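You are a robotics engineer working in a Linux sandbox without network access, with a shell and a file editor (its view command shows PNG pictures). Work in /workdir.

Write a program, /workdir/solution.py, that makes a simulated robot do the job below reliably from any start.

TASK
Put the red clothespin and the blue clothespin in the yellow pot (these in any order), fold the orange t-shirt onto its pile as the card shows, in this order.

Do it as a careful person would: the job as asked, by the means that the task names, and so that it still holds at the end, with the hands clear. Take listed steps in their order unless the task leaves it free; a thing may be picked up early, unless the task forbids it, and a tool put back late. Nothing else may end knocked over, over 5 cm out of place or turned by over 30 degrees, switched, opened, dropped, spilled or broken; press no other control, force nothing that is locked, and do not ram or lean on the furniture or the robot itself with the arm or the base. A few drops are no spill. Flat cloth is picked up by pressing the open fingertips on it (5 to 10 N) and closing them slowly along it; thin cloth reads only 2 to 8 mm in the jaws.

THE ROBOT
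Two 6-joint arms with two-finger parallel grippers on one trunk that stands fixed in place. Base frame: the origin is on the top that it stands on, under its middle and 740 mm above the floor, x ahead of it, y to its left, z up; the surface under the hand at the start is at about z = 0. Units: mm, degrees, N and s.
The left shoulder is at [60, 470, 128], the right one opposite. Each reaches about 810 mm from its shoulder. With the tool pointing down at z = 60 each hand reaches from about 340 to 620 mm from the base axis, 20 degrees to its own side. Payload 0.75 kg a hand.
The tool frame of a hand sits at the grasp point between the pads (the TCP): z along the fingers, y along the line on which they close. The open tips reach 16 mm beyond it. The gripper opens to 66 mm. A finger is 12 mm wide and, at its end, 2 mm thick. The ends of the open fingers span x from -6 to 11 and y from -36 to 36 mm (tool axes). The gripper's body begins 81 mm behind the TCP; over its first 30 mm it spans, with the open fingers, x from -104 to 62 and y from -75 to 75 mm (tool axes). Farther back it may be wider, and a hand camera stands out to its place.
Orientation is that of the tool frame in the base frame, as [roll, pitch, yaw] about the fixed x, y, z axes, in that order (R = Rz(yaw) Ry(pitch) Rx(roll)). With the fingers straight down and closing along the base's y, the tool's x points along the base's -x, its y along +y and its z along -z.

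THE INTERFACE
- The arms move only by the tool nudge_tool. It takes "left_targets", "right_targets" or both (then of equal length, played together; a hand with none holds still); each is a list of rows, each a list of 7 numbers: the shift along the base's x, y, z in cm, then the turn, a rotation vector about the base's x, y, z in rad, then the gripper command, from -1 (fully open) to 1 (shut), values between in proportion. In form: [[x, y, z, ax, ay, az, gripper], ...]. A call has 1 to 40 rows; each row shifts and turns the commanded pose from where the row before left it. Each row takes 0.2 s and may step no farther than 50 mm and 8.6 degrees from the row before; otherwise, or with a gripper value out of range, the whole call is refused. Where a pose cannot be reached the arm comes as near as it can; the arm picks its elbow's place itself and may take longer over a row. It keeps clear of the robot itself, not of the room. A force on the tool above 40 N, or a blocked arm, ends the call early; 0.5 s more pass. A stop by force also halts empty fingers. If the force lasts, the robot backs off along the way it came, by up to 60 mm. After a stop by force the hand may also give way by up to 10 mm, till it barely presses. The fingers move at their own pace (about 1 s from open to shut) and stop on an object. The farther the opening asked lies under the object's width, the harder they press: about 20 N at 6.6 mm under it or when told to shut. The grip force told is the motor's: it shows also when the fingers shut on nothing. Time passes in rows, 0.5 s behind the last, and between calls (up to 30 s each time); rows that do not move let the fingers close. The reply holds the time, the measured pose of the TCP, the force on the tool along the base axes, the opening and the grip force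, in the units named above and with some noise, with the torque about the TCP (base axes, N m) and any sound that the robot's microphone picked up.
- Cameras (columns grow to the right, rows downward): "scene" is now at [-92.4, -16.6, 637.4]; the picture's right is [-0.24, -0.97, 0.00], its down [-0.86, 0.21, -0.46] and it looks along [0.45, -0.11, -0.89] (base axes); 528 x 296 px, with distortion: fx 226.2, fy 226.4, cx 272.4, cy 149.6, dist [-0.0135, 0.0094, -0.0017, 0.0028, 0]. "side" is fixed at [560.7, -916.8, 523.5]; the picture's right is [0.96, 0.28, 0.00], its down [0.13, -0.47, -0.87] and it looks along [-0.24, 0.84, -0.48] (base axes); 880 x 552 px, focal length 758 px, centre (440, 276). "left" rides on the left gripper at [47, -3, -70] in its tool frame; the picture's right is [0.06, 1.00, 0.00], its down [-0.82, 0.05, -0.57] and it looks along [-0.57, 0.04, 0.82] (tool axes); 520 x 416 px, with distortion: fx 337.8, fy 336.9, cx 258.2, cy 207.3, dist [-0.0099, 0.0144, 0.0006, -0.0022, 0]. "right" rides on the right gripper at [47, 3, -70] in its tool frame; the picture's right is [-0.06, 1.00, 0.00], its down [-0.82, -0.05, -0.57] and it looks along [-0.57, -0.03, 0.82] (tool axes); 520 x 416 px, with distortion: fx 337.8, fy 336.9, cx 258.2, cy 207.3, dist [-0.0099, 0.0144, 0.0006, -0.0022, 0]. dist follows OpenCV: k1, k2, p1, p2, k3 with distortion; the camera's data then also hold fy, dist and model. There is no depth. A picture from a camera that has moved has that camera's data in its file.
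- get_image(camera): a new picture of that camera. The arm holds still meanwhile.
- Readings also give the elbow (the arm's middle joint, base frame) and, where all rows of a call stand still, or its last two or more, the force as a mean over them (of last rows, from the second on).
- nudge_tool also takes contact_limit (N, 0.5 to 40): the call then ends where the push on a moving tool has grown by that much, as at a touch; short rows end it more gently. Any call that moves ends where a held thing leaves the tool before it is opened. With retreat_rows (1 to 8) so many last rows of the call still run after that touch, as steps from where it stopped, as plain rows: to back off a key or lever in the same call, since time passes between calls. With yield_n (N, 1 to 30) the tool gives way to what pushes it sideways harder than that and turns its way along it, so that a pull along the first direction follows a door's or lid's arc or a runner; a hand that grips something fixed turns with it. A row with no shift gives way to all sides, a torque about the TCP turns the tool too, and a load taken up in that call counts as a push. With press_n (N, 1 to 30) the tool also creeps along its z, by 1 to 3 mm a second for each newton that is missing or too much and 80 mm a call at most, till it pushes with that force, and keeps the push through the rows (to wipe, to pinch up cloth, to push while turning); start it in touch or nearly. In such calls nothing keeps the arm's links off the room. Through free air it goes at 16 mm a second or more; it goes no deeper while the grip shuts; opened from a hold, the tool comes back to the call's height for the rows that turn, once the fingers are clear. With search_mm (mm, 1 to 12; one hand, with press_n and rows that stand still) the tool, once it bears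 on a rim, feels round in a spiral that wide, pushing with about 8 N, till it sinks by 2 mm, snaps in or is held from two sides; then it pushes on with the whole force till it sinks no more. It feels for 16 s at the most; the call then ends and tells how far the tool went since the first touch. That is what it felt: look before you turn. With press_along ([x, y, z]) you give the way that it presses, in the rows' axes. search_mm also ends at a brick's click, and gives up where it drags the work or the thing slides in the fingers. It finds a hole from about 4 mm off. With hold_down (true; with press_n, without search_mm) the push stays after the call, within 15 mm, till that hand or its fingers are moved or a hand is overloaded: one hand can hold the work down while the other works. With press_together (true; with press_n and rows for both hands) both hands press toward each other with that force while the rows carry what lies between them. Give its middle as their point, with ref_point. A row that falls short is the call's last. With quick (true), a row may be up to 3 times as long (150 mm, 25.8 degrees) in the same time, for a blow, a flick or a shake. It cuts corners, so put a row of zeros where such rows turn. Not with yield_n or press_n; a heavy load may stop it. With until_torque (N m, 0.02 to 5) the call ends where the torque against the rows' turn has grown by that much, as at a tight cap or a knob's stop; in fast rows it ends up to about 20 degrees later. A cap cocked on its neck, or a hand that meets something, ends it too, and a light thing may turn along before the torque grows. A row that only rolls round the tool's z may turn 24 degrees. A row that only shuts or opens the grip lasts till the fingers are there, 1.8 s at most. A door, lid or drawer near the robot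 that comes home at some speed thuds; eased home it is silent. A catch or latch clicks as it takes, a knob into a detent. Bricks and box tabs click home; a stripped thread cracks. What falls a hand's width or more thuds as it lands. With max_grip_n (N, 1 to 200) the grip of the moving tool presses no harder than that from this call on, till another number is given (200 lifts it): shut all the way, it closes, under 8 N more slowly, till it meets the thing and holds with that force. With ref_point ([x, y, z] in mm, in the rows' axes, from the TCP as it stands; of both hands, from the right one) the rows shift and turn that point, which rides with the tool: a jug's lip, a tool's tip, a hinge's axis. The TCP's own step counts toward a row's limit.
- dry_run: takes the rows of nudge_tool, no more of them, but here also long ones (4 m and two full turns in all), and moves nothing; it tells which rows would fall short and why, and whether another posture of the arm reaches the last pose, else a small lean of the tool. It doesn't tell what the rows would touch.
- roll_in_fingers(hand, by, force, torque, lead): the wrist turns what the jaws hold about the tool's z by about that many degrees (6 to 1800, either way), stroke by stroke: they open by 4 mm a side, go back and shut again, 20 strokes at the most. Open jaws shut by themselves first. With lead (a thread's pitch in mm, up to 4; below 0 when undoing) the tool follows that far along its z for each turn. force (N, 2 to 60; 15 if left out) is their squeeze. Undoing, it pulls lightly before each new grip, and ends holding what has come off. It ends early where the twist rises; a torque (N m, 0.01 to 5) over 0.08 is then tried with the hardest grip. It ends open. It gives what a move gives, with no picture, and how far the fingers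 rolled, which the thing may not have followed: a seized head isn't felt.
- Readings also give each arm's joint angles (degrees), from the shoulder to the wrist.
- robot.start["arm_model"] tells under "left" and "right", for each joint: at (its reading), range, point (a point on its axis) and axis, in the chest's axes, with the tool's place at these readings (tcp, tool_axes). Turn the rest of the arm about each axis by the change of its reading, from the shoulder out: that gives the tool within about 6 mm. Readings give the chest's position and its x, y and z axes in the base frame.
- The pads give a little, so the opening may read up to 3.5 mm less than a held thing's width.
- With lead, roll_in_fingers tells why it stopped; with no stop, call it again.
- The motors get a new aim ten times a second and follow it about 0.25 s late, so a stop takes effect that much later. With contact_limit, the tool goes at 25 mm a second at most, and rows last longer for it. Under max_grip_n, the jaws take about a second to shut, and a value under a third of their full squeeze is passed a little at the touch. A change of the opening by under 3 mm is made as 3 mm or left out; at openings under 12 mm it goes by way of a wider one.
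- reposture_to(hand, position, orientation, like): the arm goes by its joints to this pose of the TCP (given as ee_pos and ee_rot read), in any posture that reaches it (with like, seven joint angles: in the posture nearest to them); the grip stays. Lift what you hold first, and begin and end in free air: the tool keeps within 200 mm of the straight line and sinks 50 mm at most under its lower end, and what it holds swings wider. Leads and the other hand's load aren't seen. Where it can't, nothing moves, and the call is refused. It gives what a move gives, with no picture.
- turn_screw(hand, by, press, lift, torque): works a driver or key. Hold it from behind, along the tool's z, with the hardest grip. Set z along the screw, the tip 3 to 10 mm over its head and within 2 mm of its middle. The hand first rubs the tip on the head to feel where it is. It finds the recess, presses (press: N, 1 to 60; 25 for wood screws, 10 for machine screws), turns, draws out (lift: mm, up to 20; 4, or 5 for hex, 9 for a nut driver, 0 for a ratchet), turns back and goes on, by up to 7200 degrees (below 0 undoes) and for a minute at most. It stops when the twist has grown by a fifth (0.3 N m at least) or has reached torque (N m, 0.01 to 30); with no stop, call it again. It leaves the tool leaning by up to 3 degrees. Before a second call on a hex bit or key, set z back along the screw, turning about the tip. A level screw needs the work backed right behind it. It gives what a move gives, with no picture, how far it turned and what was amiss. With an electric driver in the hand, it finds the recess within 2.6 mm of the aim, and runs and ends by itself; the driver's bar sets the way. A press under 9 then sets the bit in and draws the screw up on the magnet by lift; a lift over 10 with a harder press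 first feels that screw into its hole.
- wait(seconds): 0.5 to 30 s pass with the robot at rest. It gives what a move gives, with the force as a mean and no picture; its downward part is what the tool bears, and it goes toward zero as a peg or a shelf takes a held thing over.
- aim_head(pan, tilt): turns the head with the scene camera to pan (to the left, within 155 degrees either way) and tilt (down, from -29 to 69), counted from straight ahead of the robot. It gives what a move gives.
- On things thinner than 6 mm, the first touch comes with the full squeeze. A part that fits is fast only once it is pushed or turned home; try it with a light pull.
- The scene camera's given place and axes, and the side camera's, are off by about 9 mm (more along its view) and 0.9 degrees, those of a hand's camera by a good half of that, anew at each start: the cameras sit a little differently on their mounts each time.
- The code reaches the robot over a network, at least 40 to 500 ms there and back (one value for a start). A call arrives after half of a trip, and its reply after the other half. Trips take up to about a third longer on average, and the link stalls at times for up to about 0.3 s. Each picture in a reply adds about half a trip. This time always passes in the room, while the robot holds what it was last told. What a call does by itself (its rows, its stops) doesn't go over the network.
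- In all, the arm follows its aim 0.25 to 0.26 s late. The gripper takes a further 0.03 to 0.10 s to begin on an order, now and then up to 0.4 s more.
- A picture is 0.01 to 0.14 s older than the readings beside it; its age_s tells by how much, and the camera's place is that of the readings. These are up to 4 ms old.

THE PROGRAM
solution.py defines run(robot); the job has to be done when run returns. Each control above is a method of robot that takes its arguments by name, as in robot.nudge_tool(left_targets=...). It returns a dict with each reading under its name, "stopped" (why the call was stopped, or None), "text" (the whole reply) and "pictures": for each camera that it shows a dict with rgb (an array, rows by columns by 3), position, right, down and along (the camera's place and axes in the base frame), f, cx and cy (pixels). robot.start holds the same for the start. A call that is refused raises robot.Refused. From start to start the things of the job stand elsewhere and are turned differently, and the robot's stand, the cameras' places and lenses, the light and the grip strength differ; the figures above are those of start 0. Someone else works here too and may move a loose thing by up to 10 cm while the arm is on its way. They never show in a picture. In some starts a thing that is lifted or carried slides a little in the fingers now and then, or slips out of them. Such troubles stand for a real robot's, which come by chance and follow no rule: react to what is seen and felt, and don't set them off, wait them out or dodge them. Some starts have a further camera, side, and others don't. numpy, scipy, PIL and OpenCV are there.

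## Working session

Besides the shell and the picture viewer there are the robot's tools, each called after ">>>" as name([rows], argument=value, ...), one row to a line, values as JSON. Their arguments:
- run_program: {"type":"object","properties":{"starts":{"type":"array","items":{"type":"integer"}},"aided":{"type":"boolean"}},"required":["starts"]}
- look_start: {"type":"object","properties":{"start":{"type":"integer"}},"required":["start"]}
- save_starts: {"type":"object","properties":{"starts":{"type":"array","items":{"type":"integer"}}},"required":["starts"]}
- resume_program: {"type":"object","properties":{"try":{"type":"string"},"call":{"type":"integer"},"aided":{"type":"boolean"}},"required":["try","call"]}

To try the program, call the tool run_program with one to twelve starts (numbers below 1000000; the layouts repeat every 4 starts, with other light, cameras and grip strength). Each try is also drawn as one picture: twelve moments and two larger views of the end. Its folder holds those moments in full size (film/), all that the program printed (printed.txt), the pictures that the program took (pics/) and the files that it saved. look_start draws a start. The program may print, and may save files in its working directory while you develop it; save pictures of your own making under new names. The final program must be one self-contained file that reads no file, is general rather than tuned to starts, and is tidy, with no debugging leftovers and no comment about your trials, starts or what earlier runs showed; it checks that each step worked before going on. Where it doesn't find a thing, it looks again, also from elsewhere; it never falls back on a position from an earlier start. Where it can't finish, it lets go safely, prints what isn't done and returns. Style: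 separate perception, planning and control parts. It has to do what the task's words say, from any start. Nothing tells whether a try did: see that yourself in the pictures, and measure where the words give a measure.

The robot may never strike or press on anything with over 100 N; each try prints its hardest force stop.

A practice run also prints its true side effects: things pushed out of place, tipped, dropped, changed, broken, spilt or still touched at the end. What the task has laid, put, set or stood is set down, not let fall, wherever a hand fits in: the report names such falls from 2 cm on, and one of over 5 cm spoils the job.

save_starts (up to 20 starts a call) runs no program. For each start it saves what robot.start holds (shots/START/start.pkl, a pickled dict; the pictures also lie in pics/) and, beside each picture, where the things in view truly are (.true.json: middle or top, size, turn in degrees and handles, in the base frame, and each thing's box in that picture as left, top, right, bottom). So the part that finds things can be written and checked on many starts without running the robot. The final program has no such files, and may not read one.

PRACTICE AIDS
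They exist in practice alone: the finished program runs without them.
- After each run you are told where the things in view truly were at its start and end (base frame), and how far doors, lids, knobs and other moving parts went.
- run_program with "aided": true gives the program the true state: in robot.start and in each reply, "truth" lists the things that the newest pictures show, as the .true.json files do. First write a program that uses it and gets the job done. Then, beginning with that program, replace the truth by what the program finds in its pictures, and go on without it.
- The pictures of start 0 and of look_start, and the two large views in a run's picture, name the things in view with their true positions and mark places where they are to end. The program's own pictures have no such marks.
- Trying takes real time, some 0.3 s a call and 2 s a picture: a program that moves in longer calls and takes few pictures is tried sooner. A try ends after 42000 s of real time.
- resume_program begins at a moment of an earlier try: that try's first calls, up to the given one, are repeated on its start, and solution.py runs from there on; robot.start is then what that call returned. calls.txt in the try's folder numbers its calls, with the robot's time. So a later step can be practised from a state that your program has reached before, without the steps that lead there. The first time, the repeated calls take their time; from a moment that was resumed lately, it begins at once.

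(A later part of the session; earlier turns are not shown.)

```bash
cd /workdir && wc -l p/*.py && cat p/4control.py
```

```text
  109 p/1geometry.py
  430 p/2perception.py
  444 p/3planning.py
  223 p/4control.py
  355 p/5task.py
   85 p/dev.py
 1646 total
# ================================================================ control

ROW_TIME = .2
MIRROR = np.diag([1., -1., 1.])


class Arms:
    """Both arms and the head; keeps track of the commanded poses."""

    def __init__(self, robot):
        self.robot = robot
        self.reading = robot.start
        self.axes = np.eye(3)
        self.names = {'left': 'left', 'right': 'right', 'scene': 'scene'}
        self.aim = {hand: Pose(self.at(hand), self.turn(hand), OPENING) for hand in HANDS}

    def mirror(self):
        """Swaps left and right in all that is read and commanded from now on."""
        self.axes = MIRROR @ self.axes
        self.names.update(left=self.names['right'], right=self.names['left'])
        self.aim = {OTHER[hand]: Pose(MIRROR @ at, MIRROR @ turn @ MIRROR, gap)
                    for hand, (at, turn, gap) in self.aim.items()}

    def turn(self, hand):
        angles = self.reading[self.names[hand] + '_ee_rot']
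        return self.axes @ Rotation.from_euler('xyz', angles, degrees=True).as_matrix() @ self.axes

    def at(self, hand):
        return self.axes @ self.reading[self.names[hand] + '_ee_pos'] + TIP * self.turn(hand)[:, 2]

    def gap(self, hand):
        return self.reading[self.names[hand] + '_finger_gap']

    def holds(self, hand, least=EMPTY):
        return self.aim[hand].gap == 0 and self.gap(hand) > least

    def held(self):
        return {hand: self.aim[hand]._replace(at=self.at(hand)) for hand in HANDS}

    def call(self, name, **arguments):
        try:
            reply = getattr(self.robot, name)(**arguments)
        except self.robot.Refused as refusal:
            raise Trouble(f'{name} was refused: {refusal}')
        if 'left_ee_pos' in reply:
            self.reading = reply
        return reply

    def picture(self, camera):
        picture = self.call('get_image', camera=self.names[camera])['pictures'][self.names[camera]]
        return {**picture, **{name: self.axes @ picture[name] for name in ('position', 'right', 'down', 'along')}}

    def aim_head(self, pan=0, tilt=60):
        self.call('aim_head', pan=pan * float(self.axes[1, 1]), tilt=tilt)

    @staticmethod
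    def leg(starts, goals, speed, spin):
        """The poses, one row apart, by which the hands reach their goals together."""
        def between(start, goal, part):
            return Pose(start.at + (goal.at - start.at) * part,
                        spun(twist_between(start.turn, goal.turn) * part) @ start.turn, goal.gap)

        def rows(olds, news):
            most = 1e-3
            for hand in goals:
                old, new = olds[hand], news[hand]
                step = new.at - old.at - TIP * (new.turn - old.turn)[:, 2]
                most = max(most, norm(step) / speed, math.degrees(norm(twist_between(old.turn, new.turn))) / spin)
            return most / ROW_TIME

        fine = 3 * math.ceil(rows(starts, goals))
        path = [starts]
        for part in np.arange(1, fine + 1) / fine:
            poses = {hand: between(starts[hand], goals[hand], part) for hand in goals}
            path.append({hand: unwound(hand, path[-1][hand], pose._replace(turn=reaching(hand, pose.at, pose.turn)))
                         for hand, pose in poses.items()})
        spent = np.cumsum([0] + [rows(old, new) for old, new in zip(path, path[1:])])
        count = math.ceil(spent[-1])
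        places = np.interp(np.arange(1, count + 1) / count, spent / spent[-1], range(fine + 1))
        return [{hand: between(path[index][hand], path[index + 1][hand], place - index) for hand in goals}
                for place, index in zip(places, np.minimum(places.astype(int), fine - 1))]

    def move(self, ways, speed=240., spin=42., **options):
        """Moves through lists of poses, in which a None keeps that value; raises if it is cut short."""
        if speed > 240 or spin > 42:
            options['quick'] = True
        poses = [{hand: self.aim[hand] for hand in ways}]
        for index in range(max(map(len, ways.values()))):
            goals = {hand: Pose(*(old if new is None else new for old, new in
                                  zip(poses[-1][hand], way[index] if index < len(way) else Pose())))
                     for hand, way in ways.items()}
            poses += self.leg(poses[-1], goals, speed, spin)
        for first in range(1, len(poses), 40):
            self.play(poses[first:first + 40], options)

    def play(self, poses, options):
        targets = {}
        for hand in poses[0]:
            track = [self.aim[hand]] + [pose[hand] for pose in poses]
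            targets[self.names[hand] + '_targets'] = [
                [*(self.axes @ (new.at - old.at - TIP * (new.turn - old.turn)[:, 2]) / 10).tolist(),
                 *twist_between(self.axes @ old.turn, self.axes @ new.turn).tolist(),
                 float(np.clip(1 - 2 * new.gap / OPENING, -1, 1))]
                for old, new in zip(track, track[1:])]
        reply = self.call('nudge_tool', **targets, **options)
        fault = reply['stopped'] or ('a pose was out of reach' if 'out of reach' in reply['text'] else None)
        for hand, pose in poses[-1].items():
            self.aim[hand] = Pose(self.at(hand), self.turn(hand), pose.gap) if fault or 'press_n' in options else pose
        if fault:
            raise Trouble(fault)

    def settle(self, goals, within=3.):
        """Takes out what the soft joints leave between the fingertips and their goals."""
        misses = {hand: goal - self.at(hand) for hand, goal in goals.items()}
        ways = {hand: [Pose(self.aim[hand].at + np.clip(miss, -25, 25))]
                for hand, miss in misses.items() if np.abs(miss).max() > within}
        if ways:
            self.move(ways)

    def park(self, hands=HANDS):
        """Opens the fingers, rises clear of the top's things and goes out of sight."""
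        ways = {}
        for hand in hands:
            at = self.aim[hand].at
            pulled_in = 60 if norm(at - SHOULDER[hand]) > 560 else 0
            ways[hand] = [Pose(point(at[:2] - pulled_in * outward(hand, at), max(at[2], 140))), parked(hand)]
        self.move(ways, speed=300, spin=70, max_grip_n=200)

    def try_pinch(self, grasps, tries):
        """Presses the open fingertips on cloth and shuts them; tries again where they get too little."""
        press = {'press_n': 7., 'press_along': [0, 0, -1]}
        for attempt in range(tries):
            if attempt:
                self.move({hand: [Pose(gap=grasp.gap - 10)] for hand, grasp in grasps.items()})
            self.move({hand: [stance(hand, grasp.at, z, grasp.yaw, grasp.lean, grasp.gap)
                              for z in (grasp.height + (40 if attempt else 110), grasp.height + 30, grasp.height)]
                       for hand, grasp in grasps.items()}, spin=60)
            self.settle({hand: point(grasp.at, grasp.height) for hand, grasp in grasps.items()})
            for _ in range(3):
                self.move({hand: [Pose()] * 5 for hand in grasps}, **press)
                if all(self.at(hand)[2] < grasp.height - 10 for hand, grasp in grasps.items()):
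                    break
            self.move({hand: [Pose(gap=0)] for hand in grasps}, **press)
            grasps = {hand: grasp._replace(at=grasp.at + grasp.deeper, gap=min(grasp.gap + 10, OPENING),
                                           firm=max(grasp.firm - 1.2, FIRM))
                      for hand, grasp in grasps.items() if not self.holds(hand, grasp.firm)}
            if not grasps:
                return True
            press['press_n'] += 1.5
        return False

    def pinch(self, grasps):
        if not self.try_pinch(grasps, 3):
            raise Trouble('the fingers found no cloth')

    def grab(self, hand, grasp):
        """Takes the upper folds of a heap; where it is too low for that, pinches it."""
        self.move({hand: [stance(hand, grasp.at, grasp.height + z, grasp.yaw, gap=grasp.gap) for z in (130, 0)]
                         + [Pose(gap=0)]}, spin=60)
        if not self.holds(hand, FIRM):
            self.pinch({hand: grasp})

    def carry(self, ways, **options):
        self.move(ways, **options)
        if not all(map(self.holds, ways)):
            raise Trouble('what was held slipped out')

    def let_go(self, hands, gap=30., aside=np.zeros(3)):
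        """Opens a little, draws the fingers out from the cloth and parks."""
        self.move({hand: [Pose(gap=gap), Pose(self.aim[hand].at + aside),
                          Pose(self.aim[hand].at + aside + 25 * UP - 70 * self.aim[hand].turn[:, 2])] for hand in hands})
        self.park(hands)

    def set_down(self, y):
        """Lays what the hands still hold on the top, around a y."""
        holding = [hand for hand in HANDS if self.holds(hand)]
        idle = [hand for hand in HANDS if hand not in holding]
        if idle:
            self.let_go(idle, OPENING)
        if holding:
            ways = {}
            for hand in holding:
                xy = np.array([220., y + (90. if len(holding) == 2 else 30.) * SIDE[hand]])
                yaw = heading(outward(hand, xy))
                ways[hand] = [Pose(self.aim[hand].at + 60 * UP), stance(hand, xy, 130, yaw), stance(hand, xy, 40, yaw)]
            self.move(ways, speed=180)
            self.let_go(holding)

    def feel_top(self, hand):
        """Lets the fingertips sink till they rest on the top; returns the height that they read there."""
        for _ in range(6):
            before = self.at(hand)[2]
            self.move({hand: [Pose()] * 6}, press_n=7., press_along=[0, 0, -1])
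            height = self.at(hand)[2]
            if height < -4 or before - 2 < height < 16:
                return max(height, -2.)
        raise Trouble('the fingers do not get down to the top')

    def push(self, hand, touches):
        """Slides a thing along the top with the open fingers' ends, leaned so that they meet it low down."""
        def pose(touch, back, height):
            at, inward = touch
            return stance(hand, at - back * inward, height, yaw + wrap(heading(inward) - yaw, 180), 32 * inward, OPENING)

        (first, inward), last = touches[0], touches[-1]
        yaw = yaw_for(hand, first, turned(inward))
        self.move({hand: [pose(touches[0], 45, height) for height in (140, 20)]}, spin=60)
        z = height = self.feel_top(hand) + 9        # leaned fingers that rub the top dig in
        for touch, back in [(touches[0], 45), (touches[0], 40)] + [(touch, 0) for touch in touches]:
            self.move({hand: [pose(touch, back, z)]}, speed=120)
            z += .7 * (height - self.at(hand)[2])
        self.move({hand: [pose(last, 25, z + 8), pose(last, 40, 150)]})
        self.park([hand])

    def set_pin(self, hand, spot, height):
        """Lowers a held pin to the height at which it was gripped, and lets go."""
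        self.settle({hand: point(spot, 62)}, 1.5)
        self.carry({hand: [Pose(self.aim[hand].at + (height + 12 - self.at(hand)[2]) * UP)]}, speed=100)
        self.settle({hand: point(spot, height + 6)}, 2)
        self.move({hand: [Pose(gap=self.gap(hand) + 9), Pose(self.aim[hand].at + 80 * UP)]})
        self.park([hand])
```

```bash
cd /workdir && cat p/5task.py
```

```text
# ================================================================ the job

PATIENCE = 1500.    # seconds, after which the shirt is not spread anew
LAY_LIMITS = 20., 19., 14.      # for the size, the edges and what sticks out


class Job:
    """Looks, has the steps planned and done, and checks each of them."""

    def __init__(self, robot):
        self.arms = Arms(robot)
        self.camera = ()
        self.edge = None
        self.pile = None
        self.pile_home = None
        self.pile_away = False
        self.lays = 0

    # ---------------------------------------------------------------- looking

    def look(self):
        return Scene(View(self.arms.picture('scene'), *self.camera), self.edge)

    def hand_look(self, hand):
        return Scene(View(self.arms.picture(hand)), self.edge)

    def find(self, what, finder):
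        """A scene and what the finder sees in it; if need be the head is turned for another look."""
        for pan, tilt in ((None, None), (0, 60), (-25, 55), (25, 55)):
            if pan is not None:
                self.arms.aim_head(pan, tilt)
            scene = self.look()
            found = finder(scene)
            if pan:
                self.arms.aim_head()
            if found is not None:
                return scene, found
        raise Trouble(f'{what} is not in sight')

    def shirt(self, *heights):
        return self.find('the t-shirt', lambda scene: scene.shirt(*heights))

    def get_ready(self):
        """Clears the view; where the pile stands on the right, the job is done in mirror image."""
        arms = self.arms
        arms.aim_head()
        arms.move({hand: [Pose(point(at[:2] - 60 * outward(hand, at), max(at[2], 200))), parked(hand)]
                   for hand, (at, _, _) in arms.held().items()}, spin=60)
        if self.find('the pile', Scene.pile)[1].middle[1] < 0:
            arms.mirror()

    def calibrate(self):
        """Shows the head camera the fingertips at some places, to learn how it sits on its mount."""
        arms = self.arms
        picture = arms.picture('scene')
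        view = View(picture)
        scene = Scene(view)
        heap, self.edge = scene.shirt(70), scene.edge
        tips, pixels = [], []
        for x, y in ((150, 115), (130, 200), (255, 215), (385, 185)):
            spots = {hand: np.array([x, y * SIDE[hand]]) for hand in HANDS}
            spots = {hand: spot for hand, spot in spots.items()
                     if heap is None or area(heap) > HEAP_AREA or np.linalg.norm(GRID[heap] - spot, axis=1).min() > 40}
            if not spots:
                continue
            aways = {hand: unit(spot - view.eye[:2]) for hand, spot in spots.items()}
            arms.move({hand: [stance(hand, spot, z, heading(aways[hand]), -22 * aways[hand], 0.) for z in (140, 72)]
                       for hand, spot in spots.items()}, speed=300, spin=70)
            shown = View(arms.picture('scene'))
            for hand in spots:
                pixel = find_fingertips(shown, arms.at(hand), arms.turn(hand))
                if pixel is not None:
                    tips.append(arms.at(hand))
                    pixels.append(pixel)
            arms.move({hand: [Pose(arms.aim[hand].at + 70 * UP)] for hand in spots}, speed=300)
        arms.park()
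        if len(tips) < 3:
            raise Trouble('the fingertips were not seen')
        self.camera = fit_camera(picture, np.array(tips), np.array(pixels))
        self.edge = self.look().front_edge()

    # ---------------------------------------------------------------- the clothespins

    def pick_pin(self, hand, colour, pin, floor):
        """Grips a pin that lies at some height; returns its box as the hand's camera saw it, pointing as the hand does."""
        arms = self.arms
        for _ in range(4):
            yaw = yaw_for(hand, pin.middle, turned(pin.axis))
            arms.move({hand: [stance(hand, pin.middle - 22 * compass(yaw), floor + z, yaw, gap=46.) for z in (116, 46)]},
                      spin=60)
            seen = self.hand_look(hand).pin(colour, floor + 13)
            if seen is None:
                raise Trouble(f'the {colour} clothespin is no longer there')
            pin, before = seen, pin
            if norm(pin.middle - before.middle) < 30:
                break
        yaw = yaw_for(hand, pin.middle, turned(pin.axis))
        arms.move({hand: [stance(hand, pin.middle - (arms.at(hand) - arms.aim[hand].at)[:2], floor + 32, yaw)]})
        arms.settle({hand: point(pin.middle, floor + 30)}, 2)
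        arms.move({hand: [Pose(arms.aim[hand].at - 25 * UP)]}, speed=100)
        arms.settle({hand: point(pin.middle, floor + 5)})
        arms.move({hand: [Pose(gap=0)]}, max_grip_n=14)
        if not 7 < arms.gap(hand) < 26:
            arms.move({hand: [Pose(gap=46.)]})
            raise Trouble(f'the {colour} clothespin was missed')
        return pin._replace(axis=compass(yaw))

    def aim_at_pot(self, hand, colour, pin, pot, aside):
        """Brings the held pin over the pot; returns where the fingertips have to go down."""
        arms = self.arms
        for _ in range(3):
            pot = pot.facing(pin.axis)
            beside = aside * turned(pot.axis)
            arms.carry({hand: [stance(hand, pot.middle + beside, 66, heading(pot.axis))]}, speed=160)
            way = self.hand_look(hand).way_into_pot(colour, arms.at(hand), pin, pot)
            if way is not None and norm(way + beside) < 28:
                return arms.at(hand)[:2] + way + beside
            arms.carry({hand: [stance(hand, pin.middle, 66, heading(pin.axis))]}, speed=160)
            pot = self.find('the pot', Scene.pot)[1]
        raise Trouble('the pot is not under the hand')

    def look_into(self, pot):
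        """Looks from above with a hand's camera."""
        hand = min(HANDS, key=lambda hand: norm(pot.middle - SHOULDER[hand][:2]))
        way = pot.facing(outward(hand, pot.middle)).axis
        self.arms.move({hand: [stance(hand, pot.middle - 18 * way, 165, heading(way), -20 * way)]}, spin=60)
        scene = self.hand_look(hand)
        self.arms.park([hand])
        return scene

    def put_pin(self, colour, aside):
        arms = self.arms
        scene, pot = self.find('the pot', Scene.pot)
        outside = pot.beyond(GRID) > 4
        pin = scene.pin(colour, within=outside)
        if pin is None:
            above = self.look_into(pot)
            if above.in_pot(colour):
                return
            pin = above.pin(colour, POT_HEIGHT / 2) or self.find(
                f'the {colour} clothespin', lambda scene: scene.pin(colour, within=outside))[1]
        floor = POT_HEIGHT / 2 if pot.beyond(pin.middle) < 0 else 0.
        hand = min(HANDS, key=lambda hand: max(norm(at - SHOULDER[hand][:2]) for at in (pin.middle, pot.middle)))
        pin = self.pick_pin(hand, colour, pin, floor)
        spot, height = pin.middle, arms.at(hand)[2]
        try:
            arms.carry({hand: [Pose(arms.aim[hand].at + (58 - floor / 2) * UP)]}, speed=160)
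            spot = self.aim_at_pot(hand, colour, pin, pot, aside)
            height -= floor
        finally:
            if arms.holds(hand):
                arms.set_pin(hand, spot, height)
        if not self.look_into(self.find('the pot', Scene.pot)[1]).in_pot(colour):
            raise Trouble(f'the {colour} clothespin does not lie in the pot')

    # ---------------------------------------------------------------- spreading the shirt

    def unfold(self, hand, at_corner, lane):
        """Takes the lowest tip, hand after hand, until the shirt is held by a diagonal, and lays it out."""
        arms = self.arms
        for turn in range(6):
            arms.carry({hand: [Pose(arms.aim[hand].at + 100 * UP), hang_pose(hand)]}, spin=50)
            length = self.look().hanging_length(arms.at(hand))
            ready = at_corner and length > 430 - 10 * turn
            arms.carry({hand: trail_way(hand, length, lane, not ready)}, speed=220, spin=50)
            held, other = arms.at(hand)[:2], OTHER[hand]
            if not ready:
                arms.let_go([hand], 50.)
            tip, inward = tip_of(self.shirt(4)[1], lambda points: points @ compass(-58 * SIDE[hand]))
            if not can_pinch(other, tip, self.edge, 700) or ready and norm(tip - held) < 190:
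                raise Trouble('the lowest tip lies out of reach')
            arms.pinch({other: tip_grasp(other, tip, inward)})
            if ready:
                return self.lay_by_diagonal(lane)
            hand, at_corner = other, True
        raise Trouble('the t-shirt does not come loose')

    def lay_by_diagonal(self, lane):
        """Draws the hands apart and lays the shirt down."""
        arms = self.arms
        arms.carry(raising_ways(arms.held(), diagonal_drape(lane), self.edge), speed=220)
        drape = diagonal_drape(lane, norm(arms.at(HEM_HAND) - arms.at(COLLAR_HAND)))
        arms.carry(laying_ways(arms.held(), drape, self.edge), speed=190)
        arms.let_go(HANDS)

    def lay_by_side(self, grasps, lane):
        """Turns the shirt over like a page and draws it flat; the hands keep their hold."""
        arms, drape = self.arms, side_drape(grasps, lane)
        arms.pinch(grasps)
        arms.carry(raising_ways(arms.held(), drape, self.edge), speed=220)
        arms.carry(laying_ways(arms.held(), drape, self.edge), speed=190)

    def take_up(self, mask, fit, pot, lane):
        """Lifts the shirt by the best place that offers, and lays it out anew."""
        clear = mask if pot is None else mask & (pot.beyond(GRID) > 35)
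        heaped = area(mask) < HEAP_AREA or area(mask & (self.pile.beyond(GRID) < 0)) > 3000
        if heaped:
            hand, grasp = heap_grasp(clear, self.edge, self.pile)
            self.arms.grab(hand, grasp)
        else:
            hand, grasp = corner_grasp(mask, fit, self.edge) or stray_grasp(clear, self.edge)
            self.arms.pinch({hand: grasp})
        self.unfold(hand, not heaped, lane)

    def spread(self):
        """Brings the shirt flat and face down; returns its frame while the hands still hold its near edge."""
        laid = 0
        while self.arms.reading['time_s'] < PATIENCE:
            scene, mask = self.shirt(4)
            pot = scene.pot()
            fit, lane = fit_shirt(mask), free_lane(pot, self.pile)
            grasps = side_grasps(mask, fit, self.edge)
            if grasps is None:
                self.take_up(mask, fit, pot, lane)
                continue
            self.lay_by_side(grasps, lane)
            laid += 1
            scene, mask = self.shirt(4)
            fit = fit_shirt(mask)
            if (lies_flat(fit, self.arms.held()) and not scene.shows_print(fit.frame)
                    and scene.wrinkles(fit.frame) < 6 + laid / 2):
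                return fit.frame
            self.arms.let_go(HANDS)
        raise Trouble('the t-shirt does not come to lie flat')

    # ---------------------------------------------------------------- folding

    def fold(self, fold):
        """Carries what the hands hold over to the fold's ends and lets go; returns the shirt's patch."""
        arms = self.arms
        way = unit(fold.ends[HEM_HAND] - arms.at(HEM_HAND)[:2])
        arms.carry(fold_ways(arms.held(), fold), speed=140)
        arms.settle({hand: point(end, fold.height) for hand, end in fold.ends.items()}, 4)
        arms.let_go(HANDS, 16., point(18 * way, 14))
        return self.shirt(2, 12)[1]

    def fold_up(self):
        """Spreads and folds the shirt; returns its landmarks and its frame."""
        arms = self.arms
        frame = self.spread()
        mask = self.fold(side_fold(frame, arms.held(), NEAR))
        fit = fit_shirt(mask)
        grasps = side_grasps(mask, fit, self.edge, FLAP_GAP)
        if grasps is None or fit.frame.up @ frame.up < .97 or np.abs(strip_misses(mask, fit.frame)[NEAR]).max() > 22:
            raise Trouble('the near side did not fold in')
        marks = Landmarks(mask, fit.frame)
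        arms.pinch(grasps)
        frame = marks.track(self.shirt(2, 12)[1], fit.frame)
        mask = self.fold(side_fold(frame, arms.held(), FAR))
        frame = marks.track(mask, frame)
        if np.abs(strip_misses(mask, frame)[FAR]).max() > 25:
            raise Trouble('the far side did not fold in')
        grasps, fold = hem_fold(mask, frame)
        arms.pinch(grasps)
        frame = marks.track(self.fold(fold), frame, CHEST_PRINT[1])
        if max(packet_faults(self.shirt(4, 30)[1], frame, self.pile)) > 35:
            raise Trouble('the hem did not fold up squarely')
        return marks, frame

    # ---------------------------------------------------------------- the pile

    def track_pile(self):
        """Takes the pile's place from a picture; with the shirt on it, only where the reckoning is far off."""
        scene = self.look()
        for box, sure in ((scene.pile(), 0), (scene.stack(self.pile), 30)):
            if box and max(abs(box.length - self.pile.length), abs(box.width - self.pile.width)) < 15 + sure:
                if norm(box.middle - self.pile.middle) > sure:
                    self.pile = self.pile._replace(middle=box.middle, axis=box.axis)
                return

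    def slide_pile(self, goal):
        for _ in range(5):
            self.track_pile()
            if abs(goal.middle[1] - self.pile.middle[1]) < 20:
                return
            hand, touches, end = pile_push(self.pile, goal)
            self.arms.push(hand, touches)
            self.pile = end
        raise Trouble('the pile does not slide')

    def draw_onto_pile(self, length):
        """Draws the held shirt on, stop by stop, and corrects each hand by where its folded end is seen."""
        arms, shifts = self.arms, {hand: np.zeros(3) for hand in HANDS}
        for pair in drawing_pairs(self.pile, length):
            arms.carry({hand: [pose._replace(at=pose.at + shifts[hand])] for hand, pose in pair.items()}, speed=150)
            scene = self.shirt(arms.at(HEM_HAND)[2])[0]
            for hand, pose in pair.items():
                at = arms.at(hand)
                shifts[hand] += drawing_miss(scene.shirt(at[2] + 3), self.pile, hand, pose.at, at)
        arms.let_go(HANDS, 22., point(30 * self.pile.axis, 8))

    def lay_on_pile(self, marks, frame):
        arms = self.arms
        self.pile = self.find('the pile', Scene.pile)[1]
        self.pile_home, self.pile_away = self.pile_home or self.pile, True
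        self.slide_pile(dock_for(packet_grasps(self.shirt(4, 16)[1], frame), self.pile))
        mask = self.shirt(4, 16)[1]
        frame = marks.track(mask, frame, CHEST_PRINT[1])
        grasps = packet_grasps(mask, frame)
        arms.pinch(grasps)
        arms.carry(packet_ways(grasps, frame, self.pile), speed=150)
        self.pile = self.pile._replace(middle=self.pile.middle + 2 * self.pile.axis)
        self.draw_onto_pile(np.mean(packet_lengths(mask, frame)))
        scene, mask = self.shirt(PILE_HEIGHT + 7, PILE_HEIGHT + 25)
        excess = max(np.subtract(lay_faults(mask, self.pile), LAY_LIMITS))
        self.lays += 1
        if excess > 2 * (self.lays - 1) or scene.pile(5000):
            raise Trouble('the t-shirt does not lie neatly on the pile')

    def put_pile_back(self):
        if self.pile_away:
            self.slide_pile(self.pile_home)
            self.pile_away = False

    def do_shirt(self):
        self.put_pile_back()
        self.pile = self.pile or self.find('the pile', Scene.pile)[1]
        self.lay_on_pile(*self.fold_up())

    # ---------------------------------------------------------------- all of it

    def insist(self, step, tries):
        """Tells whether a step worked within so many tries; after each that fails, the hands let go."""
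        for _ in range(tries):
            try:
                step()
                return True
            except Trouble as trouble:
                print('trouble:', trouble)
                self.recover()
        return False

    def recover(self):
        for _ in range(3):
            try:
                return self.arms.set_down(-90. if self.pile_away else 0.)
            except Trouble as trouble:
                print('trouble:', trouble)

    def do(self):
        """Returns what is left undone."""
        self.insist(self.get_ready, 2)
        self.insist(self.calibrate, 2)
        undone = [f'the {colour} clothespin is not in the pot' for colour, aside in (('blue', 16), ('red', -16))
                  if not self.insist(lambda: self.put_pin(colour, aside), 4)]
        if not self.insist(self.do_shirt, 12):
            undone.append('the t-shirt is not folded on its pile')
        if not self.insist(self.put_pile_back, 3):
            undone.append('the pile is not back in its place')
        return undone


def run(robot):
    undone = Job(robot).do()
    print('Not done: ' + '; '.join(undone) if undone else 'Done.')
```

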